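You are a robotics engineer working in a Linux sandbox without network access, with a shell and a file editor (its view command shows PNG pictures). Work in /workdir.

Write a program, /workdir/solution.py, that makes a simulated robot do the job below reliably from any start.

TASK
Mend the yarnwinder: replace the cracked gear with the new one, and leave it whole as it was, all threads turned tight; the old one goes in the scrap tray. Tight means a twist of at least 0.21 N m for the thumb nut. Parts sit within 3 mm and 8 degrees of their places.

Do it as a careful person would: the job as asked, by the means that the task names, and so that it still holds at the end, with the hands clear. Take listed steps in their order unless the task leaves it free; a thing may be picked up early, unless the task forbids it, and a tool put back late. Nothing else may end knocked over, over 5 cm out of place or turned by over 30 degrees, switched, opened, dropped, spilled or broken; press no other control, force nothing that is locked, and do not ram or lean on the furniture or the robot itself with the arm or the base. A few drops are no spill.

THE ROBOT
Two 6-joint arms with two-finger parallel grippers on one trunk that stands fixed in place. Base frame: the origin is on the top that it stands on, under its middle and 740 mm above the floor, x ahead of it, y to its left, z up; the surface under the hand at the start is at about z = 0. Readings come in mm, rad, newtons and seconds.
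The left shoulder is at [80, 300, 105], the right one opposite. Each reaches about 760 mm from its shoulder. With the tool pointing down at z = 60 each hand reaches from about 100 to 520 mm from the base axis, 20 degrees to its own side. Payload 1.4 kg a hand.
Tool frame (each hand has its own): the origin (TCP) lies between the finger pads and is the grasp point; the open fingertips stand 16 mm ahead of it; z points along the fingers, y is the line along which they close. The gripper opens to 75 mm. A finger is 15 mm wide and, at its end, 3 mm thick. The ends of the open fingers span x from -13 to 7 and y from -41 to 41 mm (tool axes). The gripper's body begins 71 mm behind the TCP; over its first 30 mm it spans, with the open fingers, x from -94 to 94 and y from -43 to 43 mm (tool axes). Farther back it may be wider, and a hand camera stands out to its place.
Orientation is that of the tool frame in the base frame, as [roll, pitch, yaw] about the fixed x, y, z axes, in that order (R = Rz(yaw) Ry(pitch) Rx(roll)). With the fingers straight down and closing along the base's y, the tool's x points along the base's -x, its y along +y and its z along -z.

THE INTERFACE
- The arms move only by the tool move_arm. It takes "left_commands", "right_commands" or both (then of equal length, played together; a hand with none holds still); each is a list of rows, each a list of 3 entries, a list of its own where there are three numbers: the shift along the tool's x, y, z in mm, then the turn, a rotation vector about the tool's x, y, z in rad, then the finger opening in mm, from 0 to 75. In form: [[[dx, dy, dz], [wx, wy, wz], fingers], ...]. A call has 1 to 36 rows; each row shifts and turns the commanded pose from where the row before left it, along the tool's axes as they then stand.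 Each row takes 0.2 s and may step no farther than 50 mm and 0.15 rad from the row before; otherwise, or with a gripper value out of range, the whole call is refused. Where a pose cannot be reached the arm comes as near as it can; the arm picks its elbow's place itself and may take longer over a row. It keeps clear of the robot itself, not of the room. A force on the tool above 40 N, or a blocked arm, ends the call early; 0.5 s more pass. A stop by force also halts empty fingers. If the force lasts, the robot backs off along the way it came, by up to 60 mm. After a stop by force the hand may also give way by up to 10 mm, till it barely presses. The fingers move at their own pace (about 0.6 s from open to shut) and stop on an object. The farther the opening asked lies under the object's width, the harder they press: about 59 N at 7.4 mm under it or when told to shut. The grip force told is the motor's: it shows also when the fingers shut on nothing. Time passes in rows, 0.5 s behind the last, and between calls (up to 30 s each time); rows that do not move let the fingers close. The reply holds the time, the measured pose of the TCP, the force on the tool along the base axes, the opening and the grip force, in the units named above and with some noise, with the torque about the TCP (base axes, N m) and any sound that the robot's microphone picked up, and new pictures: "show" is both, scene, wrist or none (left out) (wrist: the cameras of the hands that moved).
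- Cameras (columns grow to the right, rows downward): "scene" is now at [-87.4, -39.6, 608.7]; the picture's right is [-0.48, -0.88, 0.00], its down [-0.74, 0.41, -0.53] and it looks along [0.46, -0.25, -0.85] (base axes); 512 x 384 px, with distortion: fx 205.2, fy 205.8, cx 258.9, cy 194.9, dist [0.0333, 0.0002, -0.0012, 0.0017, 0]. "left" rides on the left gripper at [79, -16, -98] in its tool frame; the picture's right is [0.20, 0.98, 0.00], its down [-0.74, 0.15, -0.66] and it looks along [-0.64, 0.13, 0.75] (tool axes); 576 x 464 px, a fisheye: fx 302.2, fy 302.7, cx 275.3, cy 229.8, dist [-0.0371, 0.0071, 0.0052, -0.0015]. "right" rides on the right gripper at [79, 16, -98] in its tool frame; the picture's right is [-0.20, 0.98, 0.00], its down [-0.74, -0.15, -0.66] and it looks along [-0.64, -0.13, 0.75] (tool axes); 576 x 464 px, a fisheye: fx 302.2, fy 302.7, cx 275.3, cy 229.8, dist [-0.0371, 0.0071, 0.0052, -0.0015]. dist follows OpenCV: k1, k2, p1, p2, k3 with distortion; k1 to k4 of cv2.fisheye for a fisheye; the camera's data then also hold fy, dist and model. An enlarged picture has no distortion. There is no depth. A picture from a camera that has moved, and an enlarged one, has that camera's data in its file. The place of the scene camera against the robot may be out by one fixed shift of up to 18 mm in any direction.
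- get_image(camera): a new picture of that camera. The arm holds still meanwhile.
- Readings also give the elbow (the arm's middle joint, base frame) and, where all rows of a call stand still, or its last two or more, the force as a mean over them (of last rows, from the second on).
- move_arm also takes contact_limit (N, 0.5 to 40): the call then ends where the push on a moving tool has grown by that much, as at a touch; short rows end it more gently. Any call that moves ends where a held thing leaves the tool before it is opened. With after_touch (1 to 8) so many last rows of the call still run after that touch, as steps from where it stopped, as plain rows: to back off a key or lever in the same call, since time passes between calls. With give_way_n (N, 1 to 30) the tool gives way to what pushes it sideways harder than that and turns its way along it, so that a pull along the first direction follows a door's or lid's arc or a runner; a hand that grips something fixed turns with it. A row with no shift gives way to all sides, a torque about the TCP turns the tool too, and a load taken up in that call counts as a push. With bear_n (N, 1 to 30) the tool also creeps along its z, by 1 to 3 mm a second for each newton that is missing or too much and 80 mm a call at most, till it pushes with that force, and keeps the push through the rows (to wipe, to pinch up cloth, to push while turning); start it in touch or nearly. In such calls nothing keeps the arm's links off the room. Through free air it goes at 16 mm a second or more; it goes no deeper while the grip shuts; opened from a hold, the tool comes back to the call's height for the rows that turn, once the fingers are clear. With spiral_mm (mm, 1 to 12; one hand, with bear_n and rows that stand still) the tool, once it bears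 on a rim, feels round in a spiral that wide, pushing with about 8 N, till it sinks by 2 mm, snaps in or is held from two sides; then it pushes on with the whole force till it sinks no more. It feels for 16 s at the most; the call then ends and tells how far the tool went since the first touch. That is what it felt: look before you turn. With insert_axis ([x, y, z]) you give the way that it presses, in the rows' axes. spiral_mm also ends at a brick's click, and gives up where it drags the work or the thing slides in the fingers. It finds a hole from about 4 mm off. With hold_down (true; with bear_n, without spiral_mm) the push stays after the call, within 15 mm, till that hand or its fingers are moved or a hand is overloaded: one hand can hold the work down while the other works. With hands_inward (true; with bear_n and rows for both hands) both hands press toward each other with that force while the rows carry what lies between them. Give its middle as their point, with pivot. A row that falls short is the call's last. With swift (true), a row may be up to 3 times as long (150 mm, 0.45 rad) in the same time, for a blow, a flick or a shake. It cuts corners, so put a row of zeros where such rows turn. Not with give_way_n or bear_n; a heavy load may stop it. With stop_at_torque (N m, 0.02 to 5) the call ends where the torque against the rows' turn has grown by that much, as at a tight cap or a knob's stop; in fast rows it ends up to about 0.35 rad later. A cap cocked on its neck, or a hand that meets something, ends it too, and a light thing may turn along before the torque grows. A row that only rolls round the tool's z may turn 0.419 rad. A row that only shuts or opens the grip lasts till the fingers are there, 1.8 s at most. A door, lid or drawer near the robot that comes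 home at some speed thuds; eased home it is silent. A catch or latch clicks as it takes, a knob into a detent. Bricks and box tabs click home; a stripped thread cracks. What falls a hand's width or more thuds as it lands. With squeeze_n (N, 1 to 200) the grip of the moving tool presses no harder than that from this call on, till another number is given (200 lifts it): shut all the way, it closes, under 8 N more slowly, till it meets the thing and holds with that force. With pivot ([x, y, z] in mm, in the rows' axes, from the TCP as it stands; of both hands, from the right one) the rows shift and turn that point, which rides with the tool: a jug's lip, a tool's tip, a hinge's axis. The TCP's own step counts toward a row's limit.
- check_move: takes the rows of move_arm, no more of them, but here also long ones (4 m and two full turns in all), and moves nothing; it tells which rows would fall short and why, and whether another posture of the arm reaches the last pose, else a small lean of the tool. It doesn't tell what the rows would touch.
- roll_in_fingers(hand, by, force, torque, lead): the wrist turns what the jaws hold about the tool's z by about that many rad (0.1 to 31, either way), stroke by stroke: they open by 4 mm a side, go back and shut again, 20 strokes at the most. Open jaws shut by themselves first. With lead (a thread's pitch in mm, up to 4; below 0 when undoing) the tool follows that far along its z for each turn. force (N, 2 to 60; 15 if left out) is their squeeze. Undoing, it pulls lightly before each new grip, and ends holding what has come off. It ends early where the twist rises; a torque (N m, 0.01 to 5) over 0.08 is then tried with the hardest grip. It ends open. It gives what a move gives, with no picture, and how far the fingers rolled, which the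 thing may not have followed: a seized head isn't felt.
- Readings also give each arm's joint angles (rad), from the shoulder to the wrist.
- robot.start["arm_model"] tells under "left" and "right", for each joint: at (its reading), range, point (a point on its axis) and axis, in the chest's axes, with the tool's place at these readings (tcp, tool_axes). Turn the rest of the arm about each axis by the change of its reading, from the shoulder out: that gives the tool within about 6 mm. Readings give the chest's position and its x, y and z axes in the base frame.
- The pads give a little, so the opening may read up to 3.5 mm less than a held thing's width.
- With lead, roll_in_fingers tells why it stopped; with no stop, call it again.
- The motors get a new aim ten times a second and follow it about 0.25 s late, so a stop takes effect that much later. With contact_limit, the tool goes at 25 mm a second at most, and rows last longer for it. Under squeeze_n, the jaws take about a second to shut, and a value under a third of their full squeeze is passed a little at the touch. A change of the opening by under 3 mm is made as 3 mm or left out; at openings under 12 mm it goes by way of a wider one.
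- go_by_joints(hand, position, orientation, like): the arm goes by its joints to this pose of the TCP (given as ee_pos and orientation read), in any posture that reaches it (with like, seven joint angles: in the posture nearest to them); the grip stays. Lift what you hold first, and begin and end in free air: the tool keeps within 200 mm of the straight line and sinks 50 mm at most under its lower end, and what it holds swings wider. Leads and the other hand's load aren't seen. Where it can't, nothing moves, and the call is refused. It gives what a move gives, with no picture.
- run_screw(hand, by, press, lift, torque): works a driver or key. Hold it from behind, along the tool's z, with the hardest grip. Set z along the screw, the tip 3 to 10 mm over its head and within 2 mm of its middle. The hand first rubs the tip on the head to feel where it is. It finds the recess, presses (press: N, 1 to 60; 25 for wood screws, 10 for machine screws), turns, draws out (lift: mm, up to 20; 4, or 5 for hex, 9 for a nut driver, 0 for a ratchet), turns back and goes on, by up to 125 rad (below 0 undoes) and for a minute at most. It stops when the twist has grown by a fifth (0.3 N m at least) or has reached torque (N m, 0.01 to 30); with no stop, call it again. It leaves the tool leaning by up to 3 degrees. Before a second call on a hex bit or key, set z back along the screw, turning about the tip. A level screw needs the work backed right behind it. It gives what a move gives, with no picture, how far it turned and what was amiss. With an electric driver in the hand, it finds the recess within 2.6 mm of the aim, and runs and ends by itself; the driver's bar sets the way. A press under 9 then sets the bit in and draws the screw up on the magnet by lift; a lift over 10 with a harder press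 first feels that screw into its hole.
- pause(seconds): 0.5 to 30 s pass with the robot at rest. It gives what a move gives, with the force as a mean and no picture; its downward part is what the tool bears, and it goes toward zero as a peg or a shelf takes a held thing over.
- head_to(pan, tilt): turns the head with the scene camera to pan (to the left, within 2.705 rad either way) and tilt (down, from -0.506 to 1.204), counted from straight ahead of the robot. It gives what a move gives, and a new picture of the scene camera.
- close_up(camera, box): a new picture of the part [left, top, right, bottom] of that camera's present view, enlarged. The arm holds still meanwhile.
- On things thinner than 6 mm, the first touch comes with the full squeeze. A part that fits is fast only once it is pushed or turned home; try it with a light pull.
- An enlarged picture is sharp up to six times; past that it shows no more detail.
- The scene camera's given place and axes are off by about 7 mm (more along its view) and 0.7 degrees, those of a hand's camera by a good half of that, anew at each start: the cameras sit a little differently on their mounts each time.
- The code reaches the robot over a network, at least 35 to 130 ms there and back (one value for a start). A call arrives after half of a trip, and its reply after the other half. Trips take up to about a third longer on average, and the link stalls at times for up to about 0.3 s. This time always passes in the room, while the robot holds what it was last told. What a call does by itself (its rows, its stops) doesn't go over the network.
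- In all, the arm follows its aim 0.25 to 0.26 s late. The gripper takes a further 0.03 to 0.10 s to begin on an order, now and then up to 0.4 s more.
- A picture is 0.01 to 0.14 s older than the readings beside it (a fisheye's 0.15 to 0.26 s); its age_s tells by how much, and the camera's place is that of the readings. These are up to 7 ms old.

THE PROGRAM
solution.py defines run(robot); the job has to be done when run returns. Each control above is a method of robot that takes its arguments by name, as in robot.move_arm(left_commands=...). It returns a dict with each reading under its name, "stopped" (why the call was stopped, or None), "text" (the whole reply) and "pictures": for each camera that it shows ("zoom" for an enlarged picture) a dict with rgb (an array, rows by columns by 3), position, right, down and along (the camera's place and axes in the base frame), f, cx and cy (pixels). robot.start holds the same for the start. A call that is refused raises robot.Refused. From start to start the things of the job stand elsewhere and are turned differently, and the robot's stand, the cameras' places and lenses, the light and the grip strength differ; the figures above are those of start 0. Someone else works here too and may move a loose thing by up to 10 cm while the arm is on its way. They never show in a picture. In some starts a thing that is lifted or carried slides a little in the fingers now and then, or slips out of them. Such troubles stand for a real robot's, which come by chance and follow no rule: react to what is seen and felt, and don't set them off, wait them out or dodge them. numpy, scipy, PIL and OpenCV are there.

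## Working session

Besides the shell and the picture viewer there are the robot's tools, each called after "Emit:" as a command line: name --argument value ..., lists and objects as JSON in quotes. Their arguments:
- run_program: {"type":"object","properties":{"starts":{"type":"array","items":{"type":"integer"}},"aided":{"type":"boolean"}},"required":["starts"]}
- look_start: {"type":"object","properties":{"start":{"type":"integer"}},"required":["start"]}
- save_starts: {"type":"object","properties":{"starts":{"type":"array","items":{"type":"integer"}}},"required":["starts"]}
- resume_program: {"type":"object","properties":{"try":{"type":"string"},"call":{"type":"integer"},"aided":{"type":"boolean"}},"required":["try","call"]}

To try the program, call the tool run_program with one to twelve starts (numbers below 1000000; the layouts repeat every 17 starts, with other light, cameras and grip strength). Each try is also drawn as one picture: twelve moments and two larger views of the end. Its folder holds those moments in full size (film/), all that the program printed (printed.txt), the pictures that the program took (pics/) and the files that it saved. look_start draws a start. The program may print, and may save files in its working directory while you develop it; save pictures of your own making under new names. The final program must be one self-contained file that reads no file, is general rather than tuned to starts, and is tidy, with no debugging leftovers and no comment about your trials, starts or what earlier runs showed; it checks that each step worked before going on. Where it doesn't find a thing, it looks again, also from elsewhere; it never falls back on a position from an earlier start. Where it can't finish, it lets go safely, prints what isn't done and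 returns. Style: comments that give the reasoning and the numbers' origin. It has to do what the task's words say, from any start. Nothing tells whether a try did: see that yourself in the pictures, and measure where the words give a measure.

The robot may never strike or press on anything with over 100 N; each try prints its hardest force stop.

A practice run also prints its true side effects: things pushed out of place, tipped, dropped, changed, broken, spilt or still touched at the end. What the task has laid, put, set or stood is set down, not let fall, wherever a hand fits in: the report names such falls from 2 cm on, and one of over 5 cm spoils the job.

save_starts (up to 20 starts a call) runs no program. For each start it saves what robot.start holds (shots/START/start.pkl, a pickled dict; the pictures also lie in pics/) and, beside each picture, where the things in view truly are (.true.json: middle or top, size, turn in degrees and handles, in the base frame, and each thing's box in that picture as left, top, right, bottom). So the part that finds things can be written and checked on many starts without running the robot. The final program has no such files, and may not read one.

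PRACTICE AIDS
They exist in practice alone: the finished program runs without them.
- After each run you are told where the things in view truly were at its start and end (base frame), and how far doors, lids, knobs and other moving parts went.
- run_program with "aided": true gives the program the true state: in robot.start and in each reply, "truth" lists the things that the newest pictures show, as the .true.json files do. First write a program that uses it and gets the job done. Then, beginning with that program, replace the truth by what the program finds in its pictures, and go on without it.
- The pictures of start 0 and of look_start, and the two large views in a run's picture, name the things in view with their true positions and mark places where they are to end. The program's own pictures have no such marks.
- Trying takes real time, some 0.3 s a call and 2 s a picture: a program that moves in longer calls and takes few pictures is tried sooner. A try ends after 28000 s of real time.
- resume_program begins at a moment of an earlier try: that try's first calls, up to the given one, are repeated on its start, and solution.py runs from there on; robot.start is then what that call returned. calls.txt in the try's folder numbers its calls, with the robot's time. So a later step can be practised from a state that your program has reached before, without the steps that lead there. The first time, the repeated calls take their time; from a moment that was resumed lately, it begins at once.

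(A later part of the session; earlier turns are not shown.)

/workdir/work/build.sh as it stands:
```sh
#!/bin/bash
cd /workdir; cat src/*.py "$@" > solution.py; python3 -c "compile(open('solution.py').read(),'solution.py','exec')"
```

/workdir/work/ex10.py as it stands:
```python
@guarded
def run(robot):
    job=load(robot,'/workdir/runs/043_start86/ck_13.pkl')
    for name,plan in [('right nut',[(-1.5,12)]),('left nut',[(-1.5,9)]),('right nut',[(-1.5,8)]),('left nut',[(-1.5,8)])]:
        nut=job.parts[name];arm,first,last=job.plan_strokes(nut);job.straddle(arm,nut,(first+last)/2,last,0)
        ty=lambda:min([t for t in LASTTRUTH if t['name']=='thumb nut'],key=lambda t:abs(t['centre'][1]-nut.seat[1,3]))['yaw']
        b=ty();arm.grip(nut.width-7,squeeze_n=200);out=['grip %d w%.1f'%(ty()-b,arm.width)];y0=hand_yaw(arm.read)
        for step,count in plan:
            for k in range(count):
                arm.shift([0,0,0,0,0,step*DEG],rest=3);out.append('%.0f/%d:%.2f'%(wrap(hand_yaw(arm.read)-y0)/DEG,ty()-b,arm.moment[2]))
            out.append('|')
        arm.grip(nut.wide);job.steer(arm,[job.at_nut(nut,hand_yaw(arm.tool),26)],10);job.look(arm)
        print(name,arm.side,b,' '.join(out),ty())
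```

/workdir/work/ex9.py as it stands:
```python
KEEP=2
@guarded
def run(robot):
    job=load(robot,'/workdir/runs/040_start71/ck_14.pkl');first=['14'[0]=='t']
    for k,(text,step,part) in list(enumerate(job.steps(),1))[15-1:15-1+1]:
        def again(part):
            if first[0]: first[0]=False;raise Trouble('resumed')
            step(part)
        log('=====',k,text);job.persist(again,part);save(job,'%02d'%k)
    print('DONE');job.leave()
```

```bash
cd /workdir; cat work/dry.py | head -40; cat src/e_arm.py
```

```text
"""dry.py STARTS : planning only, with a perfect fake robot"""
exec(open('/workdir/work/off.py').read())
import json
def print(*a): OUT.append(' '.join(map(str,a))[:110])
def log(*a,**k): pass
def save(*a): pass
def fsend(self,commands,rest=2,**o):
    for T in commands:
        if np.ndim(T): self.command=T.copy()
        elif T is not None: self.opening=T
    CLOCK[0]+=0.2*(len(commands)+rest)+0.6
    q,room=self.chain.solve(self.command)
    if room[0]<-0.02: OUT.append('LIMIT %s %.2f %s'%(self.side,room[0],traceback.extract_stack()[-4].name))
    self.travel+=self.length(self.command,self.read);self.read=self.command.copy();self.q=q[0];self.reply=dict(stopped=None,text='')
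    self.width=self.opening if self.opening else WID[0];self.force=np.zeros(3)
    return 'stop_at_torque' not in o
Arm.send=fsend;WID=[0];Part.fills=lambda s,o:True
class Dry(Mender):
    def look(s,*a,**k): return True
    def look_at_held(s,arm,close=True): arm.held.pose=arm.tool@arm.hold;return True
    def head_eye(s): pass
    def review(s,e): return False
    def check_table(s,a): pass
    def check_hold(s,a): pass
    def nut_height(s,arm,nut,h): return h
    def tighten(s,arm,t): return True
    def lower(s,arm,part,rests): arm.shift([0,0,part.seat[2,3]+rests-(arm.tool@arm.hold)[2,3]]);return True
    def travel(s,arm,goal,parking=False):
        if arm.held: CARRY.append((arm.held.name,arm.side[0]))
        t=time.time();Mender.travel(s,arm,goal,parking);TT.append(time.time()-t)
def setup(n,seed):
    r=R();r.start=pickle.load(open(f'shots/{n}/start.pkl','rb'));t=json.load(open(glob.glob(f'shots/{n}/pics/*scene.true.json')[0]));t=t if isinstance(t,list) else t['things']
    tr={x['name']:x for f in glob.glob(f'shots/{n}/pics/*.true.json') for x in (lambda t:t if isinstance(t,list) else t['things'])(json.load(open(f)))}
    global ROBOT,JOB
    ROBOT=Logged(r);job=JOB=Dry(ROBOT);rng=np.random.default_rng(seed*100+n);off=np.r_[rng.normal(0,10,2),0]
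    W=upright(*(np.array(tr['bridge bar']['centre'])+off)[:2]);job.lay_out(W)
    L=tr['leaflet'];yaw=(L['yaw']+90)*DEG;job.fixed.append(Thing('leaflet',LEAFLET,upright(*(np.array(L['centre'])+off)[:2],0,yaw)@pose((-96,0,0))@LEAN))
    job.tray=Thing('scrap tray',TRAY,W@upright(40,-370));old=job.parts['cracked gear']
    new=Part('new gear',NEW_GEAR,old.seat,old.width,old.low,old.entry);new.seated=False;new.pose=upright(*(np.array(NEW[n])+off[:2]));job.parts[new.name]=new
    for a in job.arms:


# ---------------------------------------------------------------- one arm

class Chain:
    """An arm's kinematics from robot.start["arm_model"], for many postures at once."""

    def __init__(self, start, side):
        model = start["arm_model"][side]
        chest = pose(start["chest position"])
        chest[:3, :3] = np.array(start["chest axes"]).T
        self.real = np.flatnonzero(np.linalg.norm(model["axis"], axis=1) > 0.5)
        self.zero, self.range = np.array(model["at"])[self.real], np.array(model["range"])[self.real]
        self.point = carry(chest, np.array(model["point"])[self.real])
        self.axis = unit(np.array(model["axis"])[self.real] @ chest[:3, :3].T)
        self.tool = pose(model["tcp"])
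        self.tool[:3, :3] = Rotation.from_matrix(np.array(model["tool_axes"]).T).as_matrix()
        self.tool = chest @ self.tool

    def forward(self, q):
        """Tool poses, their Jacobians, and the pose of each link relative to the start."""
        T = np.tile(np.eye(4), (len(q), 1, 1))
        links, axes, points = [], [], []
        for i, (axis, point) in enumerate(zip(self.axis, self.point)):
            axes.append(T[:, :3, :3] @ axis)
            points.append(T[:, :3, :3] @ point + T[:, :3, 3])
            K, angle = np.cross(np.eye(3), axis), (q[:, i] - self.zero[i])[:, None, None]
            joint = np.tile(np.eye(4), (len(q), 1, 1))
            joint[:, :3, :3] += np.sin(angle) * K + (1 - np.cos(angle)) * (K @ K)
            joint[:, :3, 3] = point - joint[:, :3, :3] @ point
            T = T @ joint
            links.append(T)
        T = T @ self.tool
        axes, points = np.stack(axes, 1), np.stack(points, 1)
        J = np.concatenate([np.cross(axes, T[:, None, :3, 3] - points), axes], 2)
        return T, J.transpose(0, 2, 1), links

    def solve(self, goals):
        """Joint angles for tool poses, and how far (rad) each posture is from its nearest joint limit."""
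        goals = np.asarray(goals).reshape(-1, 4, 4)
        q = np.tile(self.zero, (len(goals), 1))
        wrist = goals[:, :3] @ inv(self.tool) @ np.r_[self.point[5], 1] - self.point[0]
        swing = np.arctan2(wrist[:, 1], wrist[:, 0])
        q[:, 0] = swing * self.axis[0, 2]
        q[:, 5] = wrap(hand_yaw(goals) - swing) * np.sign(self.axis[5, 2])
        lever = np.array([1, 1, 1, 200, 200, 200.0])
        for _ in range(14):
            T, J, links = self.forward(q)
            turn = Rotation.from_matrix(goals[:, :3, :3] @ T[:, :3, :3].transpose(0, 2, 1)).as_rotvec()
            error, J = np.c_[goals[:, :3, 3] - T[:, :3, 3], turn] * lever, J * lever[:, None]
            if np.abs(error).max() < 0.05:
                break
            Jt = J.transpose(0, 2, 1)
            step = np.linalg.solve(Jt @ J + 50 * np.eye(6), Jt @ error[..., None])[..., 0]
            q += step / np.maximum(1, np.abs(step).max(1, keepdims=True) / 0.5)
        room = np.minimum(q - self.range[:, 0], self.range[:, 1] - q)
        # The arm is stretched straight at an elbow reading of 0.25 or so, and is of no use near there.
        room[:, 2] -= 0.4
        # As check_move tells, the robot keeps its wrist, its hand's middle and its camera so far from the arms' feet.
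        feet = self.point[0] * np.array([(1, 1, 0), (1, -1, 0)])
        for points, extent, least in ((links[4] @ np.r_[self.point[4], 1], (0, 0, np.inf), (0, 120)),
                                      (T @ (-28, 0, -55, 1), (0, 50, 68), 115), (T @ (82, 0, -62, 1), (0, 0, 85), 66)):
            apart = np.maximum(0, np.abs(points[:, None, :3] - feet) - extent)
            room = np.c_[room, (np.linalg.norm(apart, axis=2) - least) / 200]
        return q, np.where(np.abs(error).max(1) < 0.5, room.min(1), -1.0)


class Drift:
    """Learns where the tool truly is, against its reading, from sightings of the winder.

    The error is a Gaussian process over the joint angles: fixed errors of the arm's foot, links and
    joint zeros, a part that bends smoothly with the posture, and play, which fades as the arm travels.
    """

    def __init__(self, chain):
        self.chain = chain
        self.seen, self.errors, self.gram = [], [], np.zeros((0, 0))

    def _describe(self, q, travel):
        (T,), (J,), links = self.chain.forward(q[None])

        def rigid(link, point, shift, turn):
            R, arm = link[:3, :3], T[:3, 3] - carry(link, point)
            columns = np.block([[R, np.cross(R.T, arm).T], [np.zeros((3, 3)), R]])
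            return columns * np.r_[np.ones(3) * shift, np.ones(3) * turn * DEG]

        # The foot's share includes the error of the winder's place as the scene camera gave it.
        fixed = [rigid(np.eye(4), self.chain.point[0], (14, 14, 3), (0.7, 0.7, 1.0)), J * 2 * DEG]
        fixed += [rigid(link[0], point, 1.0, 0.3) for link, point in zip(links, self.chain.point)]
        return q, travel, np.hstack(fixed), J * DEG

    @staticmethod
    def _kernel(many, one):
        q, travel, fixed, J = (np.array(column) for column in zip(*many))
        apart = (q - one[0]) ** 2
        bend = (1.5 ** 2 * np.exp(-0.5 * apart / 1.2 ** 2)
                + 0.5 ** 2 * np.exp(-0.5 * apart.sum(1, keepdims=True) / 0.8 ** 2))
        fade = np.exp(-np.abs(travel - one[1]) / 80)[:, None]
        K = fixed @ one[2].T + (J * (bend + 0.08 ** 2 * fade)[:, None]) @ one[3].T
        return (K + fade[..., None] * spread(0.2, 0.05)).reshape(-1, 6)

    def add(self, q, travel, error, noise):
        one = self._describe(q, travel)
        self.seen.append(one)
        self.errors.append(error)
        column = self._kernel(self.seen, one)
        column[-6:] += noise
        self.gram = np.block([[self.gram, column[:-6]], [column.T]])
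        self.factor = cho_factor(self.gram)
        self.weights = cho_solve(self.factor, np.concatenate(self.errors))

    def error(self, q, travel):
        if not self.seen:
            return np.zeros(6)
        return self._kernel(self.seen, self._describe(q, travel)).T @ self.weights

    def doubt(self, q, travel):
        one = self._describe(q, travel)
        own = self._kernel([one], one)
        if not self.seen:
            return own
        k = self._kernel(self.seen, one)
        return own - k.T @ cho_solve(self.factor, k)


def eased(rows):
    """Shares of a way that would take so many rows at full speed, starting and ending gently."""
    count = max(1, int(np.ceil(rows)) + 2 * (rows > 0.5))
    speed = np.minimum(1, np.minimum(np.arange(count) + 0.7, count - 0.5 - np.arange(count)) / 2)
    return np.cumsum(speed) / speed.sum()


class Arm:
    """Moves one hand in true coordinates. The robot does not tell its commanded pose, so that is tracked."""

    def __init__(self, robot, side):
        self.robot, self.side = robot, side
        self.chain = Chain(robot.start, side)
        self.drift = Drift(self.chain)
        self.travel, self.read = 0.0, None
        self.take(robot.start)
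        self.command, self.opening = self.read.copy(), 75.0
        self.parked = self.calibrated = False
        self.held, self.hold = None, None  # the part in the fingers, and its pose in the tool frame
        self.tried = []  # tool poses that the present step has missed or gripped in, which another go should shun
        self.mount = inv(self.read) @ Picture(robot.start["pictures"][side]).read

    def take(self, reply):
        """Keeps the readings of a reply."""
        self.reply = reply
        read = pose(reply[self.side + "_ee_pos"])
        read[:3, :3] = Rotation.from_euler("xyz", reply[self.side + "_orientation"]).as_matrix()
        if self.read is not None:
            self.travel += self.length(read, self.read)
        self.read = read
        self.q = np.array(reply[self.side + "_joint angles"])[self.chain.real]
        self.width = reply[self.side + "_width"]
        self.force = np.array(reply.get(self.side + "_mean force", reply[self.side + "_ft_force"]))
        self.moment = np.array(reply[self.side + "_moment"])

    @staticmethod
    def length(A, B):
        """A distance between poses that counts a turn at a lever of 100 mm."""
        return np.linalg.norm(gap(A, B) * [1, 1, 1, 100, 100, 100])

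    def bearing(self, point):
        """The direction of a point from the arm's foot."""
        return np.arctan2(*(point - self.chain.point[0])[1::-1])

    @property
    def tool(self):
        """Where the tool truly is."""
        return nudged(self.read, self.drift.error(self.q, self.travel))

    def reading_for(self, T):
        """What the arm would read with its tool truly at T."""
        read, travel = T, self.travel + self.length(T, self.tool)
        for _ in range(2):
            read = nudged(T, -self.drift.error(self.chain.solve(read)[0][0], travel))
        return read

    def send(self, commands, rest=2, **options):
        """Plays commanded poses (or a new opening) one a row, then still rows. False if the arm was stopped."""
        commands = list(commands) + [None] * rest
        for i in range(0, len(commands), 36):
            rows, command = [], self.command
            for T in commands[i:i + 36]:
                step = np.eye(4)
                if np.ndim(T):
                    step, command = inv(command) @ T, pose(T[:3, 3], rotvec(T))
                elif T is not None:
                    self.opening = T
                rows.append([step[:3, 3].tolist(), rotvec(step).tolist(), float(self.opening)])
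            self.take(self.robot.move_arm(**{self.side + "_commands": rows}, **options))
            self.command = command
            if self.reply["stopped"] or "out of reach" in self.reply["text"]:
                self.command = self.read.copy()
                return False
        return True

    def glide(self, commands, pace=30.0, **options):
        """Runs to each commanded pose at `pace` mm a row, easing in and out so that no corner is cut."""
        rows = []
        for start, end in zip([self.command] + commands, commands):
            step = gap(end, start)
            # A row may turn by 0.15 rad; 0.11 leaves room for the easing.
            rows += [nudged(start, step * share)
                     for share in eased(max(np.linalg.norm(step[:3]) / pace, np.linalg.norm(step[3:]) / 0.11))]
        return self.send(rows, **options)

    def go(self, poses, pace=30.0, **options):
        """Moves the tool through true poses in free air."""
        done = self.glide([self.reading_for(T) for T in poses], pace, **options)
        # What is left between command and reading is friction, which changes, and sag, which stays.
        self.command = nudged(self.command, 0.6 * gap(self.read, self.command))
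        return done

    def offset(self, step):
        """The command for a true step from here; what friction or a touch holds back stays as it is."""
        goal = self.reading_for(nudged(self.tool, np.r_[step, np.zeros(6 - len(step))]))
        return nudged(self.command, gap(goal, self.reading_for(self.tool)))

    def shift(self, step, pace=10.0, **options):
        return self.glide([self.offset(step)], pace, **options)

    def settle(self, T, within=0.6, tries=4):
        """Corrects the command until the tool lies at T; friction leaves it 1 to 2 mm off at first."""
        for _ in range(tries):
            error = gap(T, self.tool)
            there = np.linalg.norm(error * [1, 1, 0.4, 0, 0, 0]) < within and np.linalg.norm(error[3:]) < 0.8 * DEG
            # Friction alone never holds the hand 3 mm above its command: then it stands on something.
            if there or (self.read - self.command)[2, 3] > 3:
                return
            if not self.shift(error * [0.8, 0.8, 0.8, 0.5, 0.5, 0.5], rest=1):
                return

    def bear(self, force, commands=(), rest=2, **options):
        """Presses straight down with a force while the commands play."""
        self.send(commands, rest, bear_n=force, insert_axis=(-self.tool[2, :3]).tolist(), **options)
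        self.command = self.read.copy()

    def grip(self, opening, **options):
        """A stop on force halts the fingers too, so they are asked again."""
        return any(self.send([opening], rest=2, **options) for _ in range(3))

    def picture(self, box=None):
        return snap(self.robot, self.side, box)

    def limbs(self):
        """The whole arm, rather too thick, as (shape, pose): this is what it may hide from the head's camera."""
        links, tool = self.chain.forward(self.q[None])[2], self.tool
        joints = [carry(link[0], point) + (tool - self.read)[:3, 3] for link, point in zip(links, self.chain.point)]
        ends = [joints[0] * (1, 1, 0), *joints[1:5], carry(tool, (-44, 0, -90))]
        ball = turned([(30, -52), (60, 0), (30, 52)], sides=8)
        pieces = [np.vstack([a + ball, b + ball]) for a, b in zip(ends, ends[1:])]
        pieces += [carry(tool, block(-75, 15, -55, 55, -100, 18)), carry(tool, block(0, 110, -40, 40, -135, -80))]
        return Shape([(piece, "finger", 0) for piece in pieces]), np.eye(4)

    def hand_shapes(self):
        """The fingers and the palm in the hand camera's frame."""
        T = inv(self.mount)
        return [(FINGERS[s], T @ pose((0, s * self.width / 2, 0))) for s in (1, -1)] + [(PALM, T)]


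def snap(robot, camera, box=None):
    if box is None:
        return Picture(robot.get_image(camera=camera)["pictures"][camera])
    return Picture(robot.close_up(camera=camera, box=[int(v) for v in box])["pictures"]["zoom"])


def hand_yaw(T):
    return np.arctan2(-T[..., 0, 1], T[..., 1, 1])


def hand_pose(point, yaw, pitch=0.0):
    """The tool pose with the middle of the fingertips at point, leaning its fingers forward by pitch."""
    return upright(*point, yaw) @ pose(turn=(0, np.pi - pitch, 0)) @ pose((-1, 0, -15.2))
```

Emit:
run_program --starts '[200,201,202,203,204,205,206,207,208,209,210,211]'

```text
start 200: the program ran to its end; ended at 1378 s after 803 calls; force stops 0; side effects: none; picture: runs/052_start200/film.png
truly, at the start (base frame, mm): new gear middle [126.0, 46.0, 32.0], turned -71.0 degrees; double gear middle [270.0, -130.0, 38.0], turned -90.0 degrees; bridge bar middle [270.0, -130.0, 62.0], turned -90.0 degrees; crank middle [253.0, -78.0, 91.0], turned -90.0 degrees; yarn cone middle [270.0, -175.0, 112.0], turned -90.0 degrees; thumb nut middle [270.0, -5.0, 74.0], turned -90.0 degrees; thumb nut middle [270.0, -255.0, 74.0], turned -90.0 degrees; axle cap middle [270.0, -78.0, 93.0], turned -90.0 degrees; cracked gear middle [270.0, -78.0, 52.0], turned -90.0 degrees; scrap top [310.0, -500.0, 4.0], turned -90.0 degrees; leaflet middle [456.0, -144.0, 133.0], turned -98.0 degrees; scrap tray middle [310.0, -500.0, 14.0], turned -90.0 degrees
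truly, at the end (base frame, mm): new gear middle [270.0, -78.0, 52.0], turned -91.0 degrees; double gear middle [270.0, -130.0, 38.0], turned -55.0 degrees; cone pinion middle [270.0, -175.0, 52.0], turned -153.0 degrees; bridge bar middle [270.0, -130.0, 61.0], turned -90.0 degrees; crank middle [253.0, -78.0, 91.0], turned -91.0 degrees; yarn cone middle [270.0, -176.0, 112.0], turned -93.0 degrees; thumb nut middle [270.0, -5.0, 74.0], turned -119.0 degrees; thumb nut middle [270.0, -255.0, 74.0], turned -95.0 degrees; axle cap middle [270.0, -78.0, 93.0], turned -121.0 degrees; cracked gear middle [311.0, -505.0, 36.0], turned 180.0 degrees; scrap top [310.0, -500.0, 4.0], turned -90.0 degrees; scrap tray middle [310.0, -500.0, 14.0], turned -90.0 degrees; leaflet middle [456.0, -144.0, 133.0], turned -98.0 degrees
Setback: the new gear slipped out of the fingers.
Setback: the bridge bar is not where it was.
Setback: the bridge bar had to be drawn into the open.
Setback: the bridge bar cannot be brought to its place as it is held.
The yarnwinder is mended.

start 201: the program ran to its end; ended at 1324 s after 731 calls; force stops 0; side effects: none; picture: runs/052_start201/film.png
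truly, at the start (base frame, mm): new gear middle [234.0, 170.0, 32.0], turned 84.0 degrees; double gear middle [270.0, -130.0, 38.0], turned -90.0 degrees; bridge bar middle [270.0, -130.0, 62.0], turned -90.0 degrees; crank middle [253.0, -78.0, 91.0], turned -90.0 degrees; yarn cone middle [270.0, -175.0, 112.0], turned -90.0 degrees; thumb nut middle [270.0, -5.0, 74.0], turned -90.0 degrees; thumb nut middle [270.0, -255.0, 74.0], turned -90.0 degrees; axle cap middle [270.0, -78.0, 93.0], turned -90.0 degrees; cracked gear middle [270.0, -78.0, 52.0], turned -90.0 degrees; scrap top [310.0, -500.0, 4.0], turned -90.0 degrees; leaflet middle [485.0, -81.0, 133.0], turned -86.0 degrees; scrap tray middle [310.0, -500.0, 14.0], turned -90.0 degrees
truly, at the end (base frame, mm): new gear middle [270.0, -78.0, 52.0], turned 86.0 degrees; double gear middle [270.0, -130.0, 38.0], turned -116.0 degrees; cone pinion middle [270.0, -175.0, 52.0], turned -36.0 degrees; bridge bar middle [271.0, -130.0, 61.0], turned -90.0 degrees; crank middle [253.0, -78.0, 91.0], turned -91.0 degrees; yarn cone middle [270.0, -176.0, 112.0], turned -94.0 degrees; thumb nut middle [270.0, -5.0, 74.0], turned 68.0 degrees; thumb nut middle [270.0, -255.0, 74.0], turned -87.0 degrees; axle cap middle [270.0, -78.0, 93.0], turned -89.0 degrees; cracked gear middle [314.0, -505.0, 36.0], turned -180.0 degrees; scrap top [310.0, -500.0, 4.0], turned -90.0 degrees; scrap tray middle [310.0, -500.0, 14.0], turned -90.0 degrees
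The yarnwinder is mended.

start 202: the program ran to its end; ended at 1308 s after 718 calls; force stops 0; side effects: none; picture: runs/052_start202/film.png
truly, at the start (base frame, mm): new gear middle [377.0, 291.0, 32.0], turned 156.0 degrees; double gear middle [320.0, -30.0, 38.0], turned -90.0 degrees; bridge bar middle [320.0, -30.0, 62.0], turned -90.0 degrees; crank middle [303.0, 22.0, 91.0], turned -90.0 degrees; yarn cone middle [320.0, -75.0, 112.0], turned -90.0 degrees; thumb nut middle [320.0, 95.0, 74.0], turned -90.0 degrees; thumb nut middle [320.0, -155.0, 74.0], turned -90.0 degrees; axle cap middle [320.0, 22.0, 93.0], turned -90.0 degrees; cracked gear middle [320.0, 22.0, 52.0], turned -90.0 degrees; scrap top [360.0, -400.0, 4.0], turned -90.0 degrees; scrap tray middle [360.0, -400.0, 14.0], turned -90.0 degrees; leaflet middle [527.0, -68.0, 133.0], turned -95.0 degrees
truly, at the end (base frame, mm): new gear middle [320.0, 22.0, 52.0], turned 147.0 degrees; double gear middle [320.0, -30.0, 38.0], turned -113.0 degrees; cone pinion middle [320.0, -75.0, 52.0], turned 26.0 degrees; bridge bar middle [320.0, -31.0, 61.0], turned -90.0 degrees; crank middle [303.0, 22.0, 91.0], turned -93.0 degrees; yarn cone middle [320.0, -75.0, 112.0], turned -92.0 degrees; thumb nut middle [320.0, 95.0, 74.0], turned -59.0 degrees; thumb nut middle [320.0, -155.0, 74.0], turned -57.0 degrees; axle cap middle [320.0, 22.0, 93.0], turned -60.0 degrees; cracked gear middle [364.0, -402.0, 36.0], turned -151.0 degrees; scrap top [360.0, -400.0, 4.0], turned -90.0 degrees; scrap tray middle [360.0, -400.0, 14.0], turned -90.0 degrees
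The yarnwinder is mended.

start 203: the program ran to its end; ended at 1350 s after 734 calls; force stops 0; side effects: none; picture: runs/052_start203/film.png
truly, at the start (base frame, mm): new gear middle [350.0, 274.0, 32.0], turned -175.0 degrees; double gear middle [320.0, 20.0, 38.0], turned -90.0 degrees; bridge bar middle [320.0, 20.0, 62.0], turned -90.0 degrees; crank middle [303.0, 72.0, 91.0], turned -90.0 degrees; yarn cone middle [320.0, -25.0, 112.0], turned -90.0 degrees; thumb nut middle [320.0, 145.0, 74.0], turned -90.0 degrees; thumb nut middle [320.0, -105.0, 74.0], turned -90.0 degrees; axle cap middle [320.0, 72.0, 93.0], turned -90.0 degrees; cracked gear middle [320.0, 72.0, 52.0], turned -90.0 degrees; scrap top [360.0, -350.0, 4.0], turned -90.0 degrees; scrap tray middle [360.0, -350.0, 14.0], turned -90.0 degrees; leaflet middle [571.0, 135.0, 133.0], turned -72.0 degrees
truly, at the end (base frame, mm): new gear middle [320.0, 72.0, 52.0], turned 149.0 degrees; double gear middle [320.0, 20.0, 38.0], turned -91.0 degrees; cone pinion middle [320.0, -26.0, 52.0], turned -154.0 degrees; bridge bar middle [320.0, 20.0, 61.0], turned -90.0 degrees; crank middle [303.0, 73.0, 91.0], turned -91.0 degrees; yarn cone middle [320.0, -26.0, 112.0], turned -91.0 degrees; thumb nut middle [320.0, 145.0, 74.0], turned -119.0 degrees; thumb nut middle [320.0, -105.0, 74.0], turned 4.0 degrees; axle cap middle [320.0, 72.0, 93.0], turned -1.0 degrees; cracked gear middle [361.0, -352.0, 36.0], turned -149.0 degrees; scrap top [360.0, -350.0, 4.0], turned -90.0 degrees; scrap tray middle [360.0, -350.0, 14.0], turned -90.0 degrees
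Setback: the crank slipped out of the fingers.
The yarnwinder is mended.

start 204: the program ran to its end; ended at 1230 s after 662 calls; force stops 0; side effects: none; picture: runs/052_start204/film.png
truly, at the start (base frame, mm): new gear middle [169.0, 28.0, 32.0], turned -160.0 degrees; double gear middle [270.0, -130.0, 38.0], turned -90.0 degrees; bridge bar middle [270.0, -130.0, 62.0], turned -90.0 degrees; crank middle [253.0, -78.0, 91.0], turned -90.0 degrees; yarn cone middle [270.0, -175.0, 112.0], turned -90.0 degrees; thumb nut middle [270.0, -5.0, 74.0], turned -90.0 degrees; thumb nut middle [270.0, -255.0, 74.0], turned -90.0 degrees; axle cap middle [270.0, -78.0, 93.0], turned -90.0 degrees; cracked gear middle [270.0, -78.0, 52.0], turned -90.0 degrees; scrap top [310.0, -500.0, 4.0], turned -90.0 degrees; scrap tray middle [310.0, -500.0, 14.0], turned -90.0 degrees; leaflet middle [471.0, -117.0, 133.0], turned -99.0 degrees
truly, at the end (base frame, mm): new gear middle [270.0, -78.0, 52.0], turned 148.0 degrees; double gear middle [270.0, -129.0, 38.0], turned -53.0 degrees; cone pinion middle [270.0, -175.0, 52.0], turned -157.0 degrees; bridge bar middle [270.0, -129.0, 61.0], turned -90.0 degrees; crank middle [253.0, -78.0, 91.0], turned -90.0 degrees; yarn cone middle [270.0, -175.0, 112.0], turned -93.0 degrees; thumb nut middle [270.0, -5.0, 74.0], turned -57.0 degrees; thumb nut middle [270.0, -255.0, 74.0], turned -88.0 degrees; axle cap middle [270.0, -78.0, 93.0], turned -89.0 degrees; cracked gear middle [313.0, -502.0, 36.0], turned 179.0 degrees; scrap top [310.0, -500.0, 4.0], turned -90.0 degrees; scrap tray middle [310.0, -500.0, 14.0], turned -90.0 degrees
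The yarnwinder is mended.

start 205: the program ran to its end; ended at 1256 s after 687 calls; force stops 0; side effects: none; picture: runs/052_start205/film.png
truly, at the start (base frame, mm): new gear middle [86.0, 111.0, 32.0], turned 82.0 degrees; double gear middle [270.0, -130.0, 38.0], turned -90.0 degrees; bridge bar middle [270.0, -130.0, 62.0], turned -90.0 degrees; crank middle [253.0, -78.0, 91.0], turned -90.0 degrees; yarn cone middle [270.0, -175.0, 112.0], turned -90.0 degrees; thumb nut middle [270.0, -5.0, 74.0], turned -90.0 degrees; thumb nut middle [270.0, -255.0, 74.0], turned -90.0 degrees; axle cap middle [270.0, -78.0, 93.0], turned -90.0 degrees; cracked gear middle [270.0, -78.0, 52.0], turned -90.0 degrees; scrap top [310.0, -500.0, 4.0], turned -90.0 degrees; scrap tray middle [310.0, -500.0, 14.0], turned -90.0 degrees; leaflet middle [474.0, -44.0, 133.0], turned -89.0 degrees
truly, at the end (base frame, mm): new gear middle [270.0, -78.0, 52.0], turned -34.0 degrees; double gear middle [270.0, -130.0, 38.0], turned 144.0 degrees; cone pinion middle [270.0, -176.0, 52.0], turned -25.0 degrees; bridge bar middle [270.0, -131.0, 61.0], turned -90.0 degrees; crank middle [253.0, -78.0, 91.0], turned -92.0 degrees; yarn cone middle [269.0, -176.0, 112.0], turned -86.0 degrees; thumb nut middle [270.0, -5.0, 74.0], turned -86.0 degrees; thumb nut middle [270.0, -255.0, 74.0], turned -60.0 degrees; axle cap middle [270.0, -78.0, 93.0], turned -121.0 degrees; cracked gear middle [314.0, -503.0, 36.0], turned -178.0 degrees; scrap top [310.0, -500.0, 4.0], turned -90.0 degrees; scrap tray middle [310.0, -500.0, 14.0], turned -90.0 degrees
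The yarnwinder is mended.

start 206: the program ran to its end; ended at 1340 s after 712 calls; force stops 0; side effects: none; picture: runs/052_start206/film.png
truly, at the start (base frame, mm): new gear middle [224.0, 122.0, 32.0], turned -76.0 degrees; double gear middle [320.0, -80.0, 38.0], turned -90.0 degrees; bridge bar middle [320.0, -80.0, 62.0], turned -90.0 degrees; crank middle [303.0, -28.0, 91.0], turned -90.0 degrees; yarn cone middle [320.0, -125.0, 112.0], turned -90.0 degrees; thumb nut middle [320.0, 45.0, 74.0], turned -90.0 degrees; thumb nut middle [320.0, -205.0, 74.0], turned -90.0 degrees; axle cap middle [320.0, -28.0, 93.0], turned -90.0 degrees; cracked gear middle [320.0, -28.0, 52.0], turned -90.0 degrees; scrap top [360.0, -450.0, 4.0], turned -90.0 degrees; scrap tray middle [360.0, -450.0, 14.0], turned -90.0 degrees; leaflet middle [561.0, -11.0, 133.0], turned -80.0 degrees
truly, at the end (base frame, mm): new gear middle [320.0, -28.0, 52.0], turned -92.0 degrees; double gear middle [320.0, -80.0, 38.0], turned -117.0 degrees; cone pinion middle [320.0, -125.0, 52.0], turned -36.0 degrees; bridge bar middle [320.0, -79.0, 61.0], turned -90.0 degrees; crank middle [303.0, -28.0, 91.0], turned -92.0 degrees; yarn cone middle [320.0, -125.0, 112.0], turned -92.0 degrees; thumb nut middle [320.0, 45.0, 74.0], turned -70.0 degrees; thumb nut middle [320.0, -205.0, 74.0], turned -86.0 degrees; axle cap middle [320.0, -28.0, 93.0], turned 1.0 degrees; cracked gear middle [367.0, -453.0, 36.0], turned -179.0 degrees; scrap top [360.0, -450.0, 4.0], turned -90.0 degrees; scrap tray middle [360.0, -450.0, 14.0], turned -90.0 degrees
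The yarnwinder is mended.

start 207: the program ran to its end; ended at 1221 s after 676 calls; force stops 0; side effects: none; picture: runs/052_start207/film.png
truly, at the start (base frame, mm): new gear middle [360.0, 94.0, 32.0], turned -80.0 degrees; double gear middle [320.0, -180.0, 38.0], turned -91.0 degrees; bridge bar middle [320.0, -180.0, 62.0], turned -90.0 degrees; crank middle [303.0, -128.0, 91.0], turned -90.0 degrees; yarn cone middle [320.0, -225.0, 112.0], turned -85.0 degrees; thumb nut middle [320.0, -55.0, 74.0], turned -90.0 degrees; thumb nut middle [320.0, -305.0, 74.0], turned -90.0 degrees; axle cap middle [320.0, -128.0, 93.0], turned -90.0 degrees; cracked gear middle [320.0, -128.0, 52.0], turned -90.0 degrees; scrap top [360.0, -550.0, 4.0], turned -90.0 degrees; scrap tray middle [360.0, -550.0, 14.0], turned -90.0 degrees; leaflet middle [599.0, -55.0, 133.0], turned -99.0 degrees
truly, at the end (base frame, mm): new gear middle [320.0, -128.0, 52.0], turned -95.0 degrees; double gear middle [320.0, -180.0, 38.0], turned -108.0 degrees; bridge bar middle [319.0, -180.0, 61.0], turned -90.0 degrees; crank middle [303.0, -128.0, 91.0], turned -93.0 degrees; yarn cone middle [320.0, -226.0, 112.0], turned -59.0 degrees; thumb nut middle [320.0, -55.0, 74.0], turned -88.0 degrees; thumb nut middle [320.0, -305.0, 74.0], turned -92.0 degrees; axle cap middle [320.0, -128.0, 93.0], turned -120.0 degrees; cracked gear middle [363.0, -552.0, 36.0], turned -151.0 degrees; scrap tray middle [360.0, -550.0, 14.0], turned -90.0 degrees
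The yarnwinder is mended.

start 208: the program ran to its end; ended at 1364 s after 806 calls; force stops 0; side effects: none; picture: runs/052_start208/film.png
truly, at the start (base frame, mm): new gear middle [317.0, 194.0, 32.0], turned -115.0 degrees; double gear middle [320.0, -30.0, 38.0], turned -90.0 degrees; bridge bar middle [320.0, -30.0, 62.0], turned -90.0 degrees; crank middle [303.0, 22.0, 91.0], turned -90.0 degrees; yarn cone middle [320.0, -75.0, 112.0], turned -90.0 degrees; thumb nut middle [320.0, 95.0, 74.0], turned -90.0 degrees; thumb nut middle [320.0, -155.0, 74.0], turned -90.0 degrees; axle cap middle [320.0, 22.0, 93.0], turned -90.0 degrees; cracked gear middle [320.0, 22.0, 52.0], turned -90.0 degrees; scrap top [360.0, -400.0, 4.0], turned -90.0 degrees; scrap tray middle [360.0, -400.0, 14.0], turned -90.0 degrees; leaflet middle [535.0, -52.0, 133.0], turned -81.0 degrees
truly, at the end (base frame, mm): new gear middle [320.0, 22.0, 52.0], turned -154.0 degrees; double gear middle [320.0, -30.0, 38.0], turned 1.0 degrees; cone pinion middle [320.0, -75.0, 52.0], turned 153.0 degrees; bridge bar middle [319.0, -29.0, 61.0], turned -90.0 degrees; crank middle [302.0, 23.0, 91.0], turned -92.0 degrees; yarn cone middle [320.0, -75.0, 112.0], turned -87.0 degrees; thumb nut middle [320.0, 95.0, 74.0], turned -90.0 degrees; thumb nut middle [320.0, -155.0, 74.0], turned -66.0 degrees; axle cap middle [320.0, 22.0, 93.0], turned -30.0 degrees; cracked gear middle [364.0, -401.0, 36.0], turned -152.0 degrees; scrap top [360.0, -400.0, 4.0], turned -90.0 degrees; scrap tray middle [360.0, -400.0, 14.0], turned -90.0 degrees
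Setback: something has been moved.
Setback: the scrap tray is not where it was.
Setback: the left arm did not get there: out of reach.
The yarnwinder is mended.

start 209: the program ran to its end; ended at 1351 s after 726 calls; force stops 0; side effects: none; picture: runs/052_start209/film.png
truly, at the start (base frame, mm): new gear middle [411.0, 258.0, 32.0], turned 11.0 degrees; double gear middle [320.0, 20.0, 38.0], turned -90.0 degrees; bridge bar middle [320.0, 20.0, 62.0], turned -90.0 degrees; crank middle [303.0, 72.0, 91.0], turned -90.0 degrees; yarn cone middle [320.0, -25.0, 112.0], turned -90.0 degrees; thumb nut middle [320.0, 145.0, 74.0], turned -90.0 degrees; thumb nut middle [320.0, -105.0, 74.0], turned -90.0 degrees; axle cap middle [320.0, 72.0, 93.0], turned -90.0 degrees; cracked gear middle [320.0, 72.0, 52.0], turned -90.0 degrees; scrap top [360.0, -350.0, 4.0], turned -90.0 degrees; scrap tray middle [360.0, -350.0, 14.0], turned -90.0 degrees; leaflet middle [570.0, -36.0, 133.0], turned -100.0 degrees
truly, at the end (base frame, mm): new gear middle [320.0, 72.0, 52.0], turned -29.0 degrees; double gear middle [320.0, 21.0, 38.0], turned -23.0 degrees; cone pinion middle [320.0, -25.0, 52.0], turned -152.0 degrees; bridge bar middle [320.0, 20.0, 61.0], turned -90.0 degrees; crank middle [303.0, 72.0, 91.0], turned -89.0 degrees; yarn cone middle [320.0, -25.0, 112.0], turned -92.0 degrees; thumb nut middle [320.0, 145.0, 74.0], turned -66.0 degrees; thumb nut middle [320.0, -105.0, 74.0], turned 13.0 degrees; axle cap middle [320.0, 72.0, 93.0], turned 30.0 degrees; cracked gear middle [372.0, -352.0, 36.0], turned -151.0 degrees; scrap top [360.0, -350.0, 4.0], turned -90.0 degrees; scrap tray middle [360.0, -350.0, 14.0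], turned -90.0 degrees
The yarnwinder is mended.

start 210: the program ran to its end; ended at 1219 s after 673 calls; force stops 0; side effects: none; picture: runs/052_start210/film.png
truly, at the start (base frame, mm): new gear middle [214.0, 111.0, 32.0], turned 25.0 degrees; double gear middle [320.0, -180.0, 38.0], turned -91.0 degrees; bridge bar middle [320.0, -180.0, 62.0], turned -90.0 degrees; crank middle [303.0, -128.0, 91.0], turned -90.0 degrees; yarn cone middle [320.0, -226.0, 112.0], turned -82.0 degrees; thumb nut middle [320.0, -55.0, 74.0], turned -90.0 degrees; thumb nut middle [320.0, -305.0, 74.0], turned -90.0 degrees; axle cap middle [320.0, -128.0, 93.0], turned -90.0 degrees; cracked gear middle [320.0, -128.0, 52.0], turned -90.0 degrees; scrap top [360.0, -550.0, 4.0], turned -90.0 degrees; leaflet middle [509.0, -99.0, 133.0], turned -80.0 degrees; scrap tray middle [360.0, -550.0, 14.0], turned -90.0 degrees
truly, at the end (base frame, mm): new gear middle [320.0, -128.0, 52.0], turned -33.0 degrees; double gear middle [320.0, -180.0, 38.0], turned -46.0 degrees; cone pinion middle [320.0, -225.0, 52.0], turned -172.0 degrees; bridge bar middle [319.0, -181.0, 61.0], turned -90.0 degrees; crank middle [303.0, -127.0, 91.0], turned -93.0 degrees; yarn cone middle [320.0, -226.0, 112.0], turned -112.0 degrees; thumb nut middle [320.0, -55.0, 74.0], turned -87.0 degrees; thumb nut middle [320.0, -305.0, 74.0], turned -98.0 degrees; axle cap middle [320.0, -128.0, 93.0], turned -90.0 degrees; cracked gear middle [364.0, -554.0, 36.0], turned -152.0 degrees; scrap top [360.0, -550.0, 4.0], turned -90.0 degrees; scrap tray middle [360.0, -550.0, 14.0], turned -90.0 degrees
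The yarnwinder is mended.

start 211: the program ran to its end; ended at 1347 s after 789 calls; force stops 0; side effects: none; picture: runs/052_start211/film.png
truly, at the start (base frame, mm): new gear middle [165.0, 120.0, 32.0], turned -33.0 degrees; double gear middle [220.0, -130.0, 38.0], turned -90.0 degrees; bridge bar middle [220.0, -130.0, 62.0], turned -90.0 degrees; crank middle [203.0, -78.0, 91.0], turned -90.0 degrees; yarn cone middle [220.0, -175.0, 112.0], turned -90.0 degrees; thumb nut middle [220.0, -5.0, 74.0], turned -90.0 degrees; thumb nut middle [220.0, -255.0, 74.0], turned -90.0 degrees; axle cap middle [220.0, -78.0, 93.0], turned -90.0 degrees; cracked gear middle [220.0, -78.0, 52.0], turned -90.0 degrees; scrap top [260.0, -500.0, 4.0], turned -90.0 degrees; scrap tray middle [260.0, -500.0, 14.0], turned -90.0 degrees; leaflet middle [451.0, -28.0, 133.0], turned -101.0 degrees
truly, at the end (base frame, mm): new gear middle [220.0, -78.0, 52.0], turned -87.0 degrees; double gear middle [220.0, -130.0, 38.0], turned -30.0 degrees; bridge bar middle [220.0, -131.0, 61.0], turned -90.0 degrees; crank middle [203.0, -78.0, 91.0], turned -89.0 degrees; yarn cone middle [220.0, -176.0, 112.0], turned -92.0 degrees; thumb nut middle [220.0, -5.0, 74.0], turned -37.0 degrees; thumb nut middle [220.0, -255.0, 74.0], turned 127.0 degrees; axle cap middle [220.0, -78.0, 93.0], turned -90.0 degrees; cracked gear middle [260.0, -504.0, 36.0], turned 177.0 degrees; scrap top [260.0, -500.0, 4.0], turned -90.0 degrees; scrap tray middle [260.0, -500.0, 14.0], turned -90.0 degrees
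The yarnwinder is mended.
```

View /workdir/runs/052_start200/film.png

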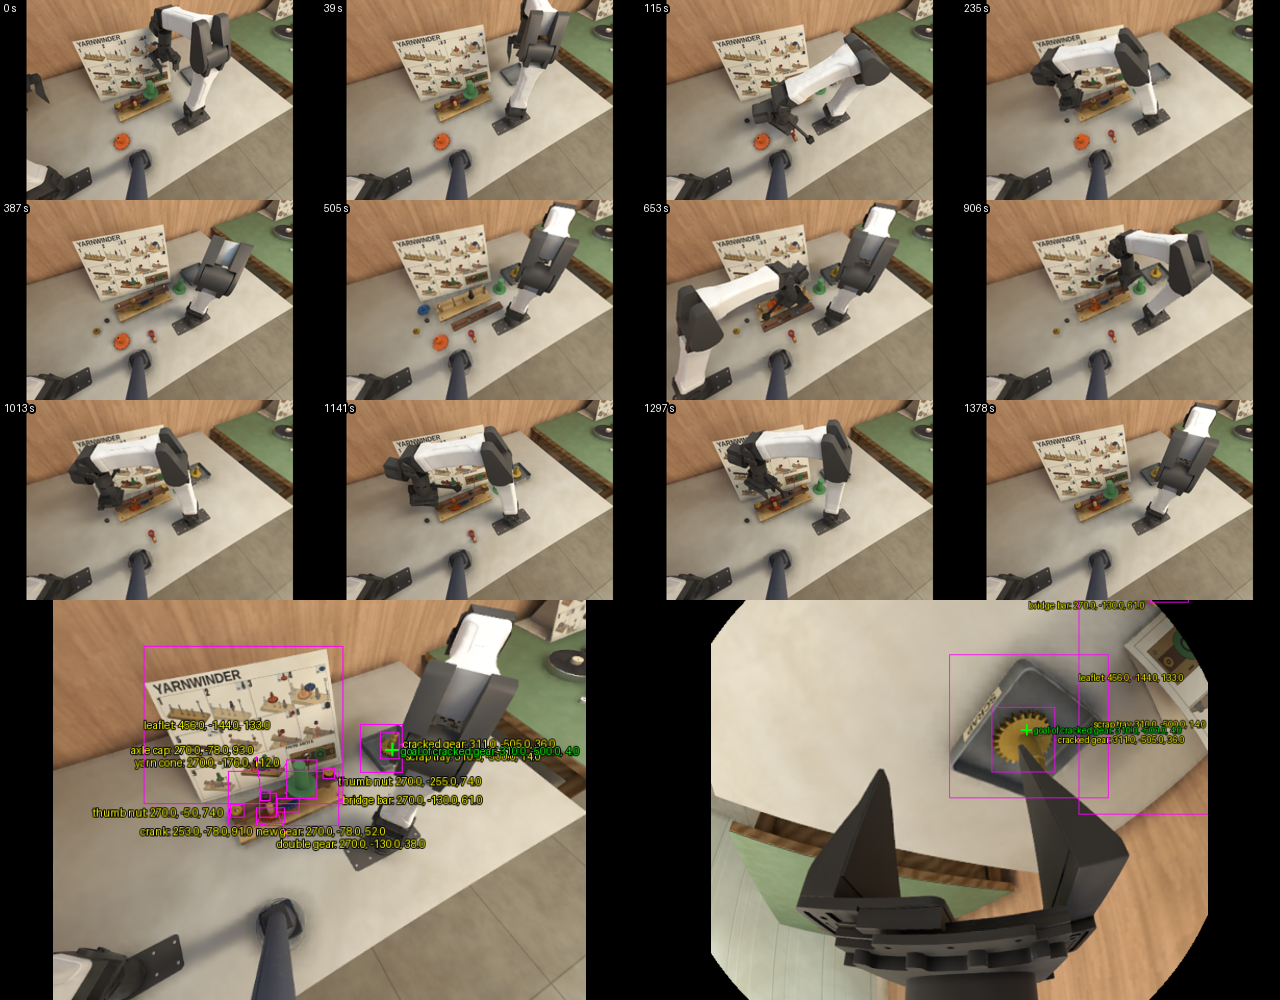

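```bash
cd /workdir; cat work/brk.sh; cat work/res.sh; tail -5 runs/052_start200/calls.txt | cut -c1-200; ls runs/052_start200 | head; ls runs/052_start200/pics | wc -l; ls runs/052_start200/pics | tail -5
```

```text
# brk.sh RUN CK "[('right nut',[(step_deg,count),...]),...]" : torque probe on the nuts from a checkpoint
cat > /workdir/work/ex10.py <<P
@guarded
def run(robot):
    job=load(robot,'/workdir/runs/$1/ck_$2.pkl')
    for name,plan in $3:
        nut=job.parts[name];arm,first,last=job.plan_strokes(nut);job.straddle(arm,nut,(first+last)/2,last,0)
        ty=lambda:min([t for t in LASTTRUTH if t['name']=='thumb nut'],key=lambda t:abs(t['centre'][1]-nut.seat[1,3]))['yaw']
        b=ty();arm.grip(nut.width-7,squeeze_n=200);out=['grip %d w%.1f'%(ty()-b,arm.width)];y0=hand_yaw(arm.read)
        for step,count in plan:
            for k in range(count):
                arm.shift([0,0,0,0,0,step*DEG],rest=3);out.append('%.0f/%d:%.2f'%(wrap(hand_yaw(arm.read)-y0)/DEG,ty()-b,arm.moment[2]))
            out.append('|')
        arm.grip(nut.wide);job.steer(arm,[job.at_nut(nut,hand_yaw(arm.tool),26)],10);job.look(arm)
        print(name,arm.side,b,' '.join(out),ty())
P
/workdir/work/build.sh work/dev.py work/ex10.py
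#!/bin/bash
# res.sh RUN CK STEPNO COUNT : builds a solution that resumes at a checkpoint (CK t### = begins with recover); STEPNO as in '===== N'
cat > /workdir/work/ex9.py <<P
KEEP=2
@guarded
def run(robot):
    job=load(robot,'/workdir/runs/$1/ck_$2.pkl');first=['$2'[0]=='t']
    for k,(text,step,part) in list(enumerate(job.steps(),1))[$3-1:$3-1+$4]:
        def again(part):
            if first[0]: first[0]=False;raise Trouble('resumed')
            step(part)
        log('=====',k,text);job.persist(again,part);save(job,'%02d'%k)
    print('DONE');job.leave()
P
/workdir/work/build.sh work/dev.py work/ex9.py
799 1372.2 s move_arm
800 1372.2 s get_image
801 1372.3 s close_up
802 1373.7 s move_arm
803 1378.3 s move_arm
calls.txt
film
film.png
pics
printed.txt
solution.py
658
846_scene.png
848_right.json
848_right.png
849_zoom.json
849_zoom.png
```

Emit:
save_starts --starts '[200,201,202,203,204,205,206,207,208,209,210,211]'

```text
shots/200: start.pkl, pics/000_scene.true.json, pics/000_right.true.json, pics/000_left.true.json
shots/201: start.pkl, pics/000_scene.true.json, pics/000_right.true.json, pics/000_left.true.json
shots/202: start.pkl, pics/000_scene.true.json, pics/000_right.true.json, pics/000_left.true.json
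shots/203: start.pkl, pics/000_scene.true.json, pics/000_right.true.json, pics/000_left.true.json
shots/204: start.pkl, pics/000_scene.true.json, pics/000_right.true.json, pics/000_left.true.json
shots/205: start.pkl, pics/000_scene.true.json, pics/000_right.true.json, pics/000_left.true.json
shots/206: start.pkl, pics/000_scene.true.json, pics/000_right.true.json, pics/000_left.true.json
shots/207: start.pkl, pics/000_scene.true.json, pics/000_right.true.json, pics/000_left.true.json
shots/208: start.pkl, pics/000_scene.true.json, pics/000_right.true.json, pics/000_left.true.json
shots/209: start.pkl, pics/000_scene.true.json, pics/000_right.true.json, pics/000_left.true.json
shots/210: start.pkl, pics/000_scene.true.json, pics/000_right.true.json, pics/000_left.true.json
shots/211: start.pkl, pics/000_scene.true.json, pics/000_right.true.json, pics/000_left.true.json
```

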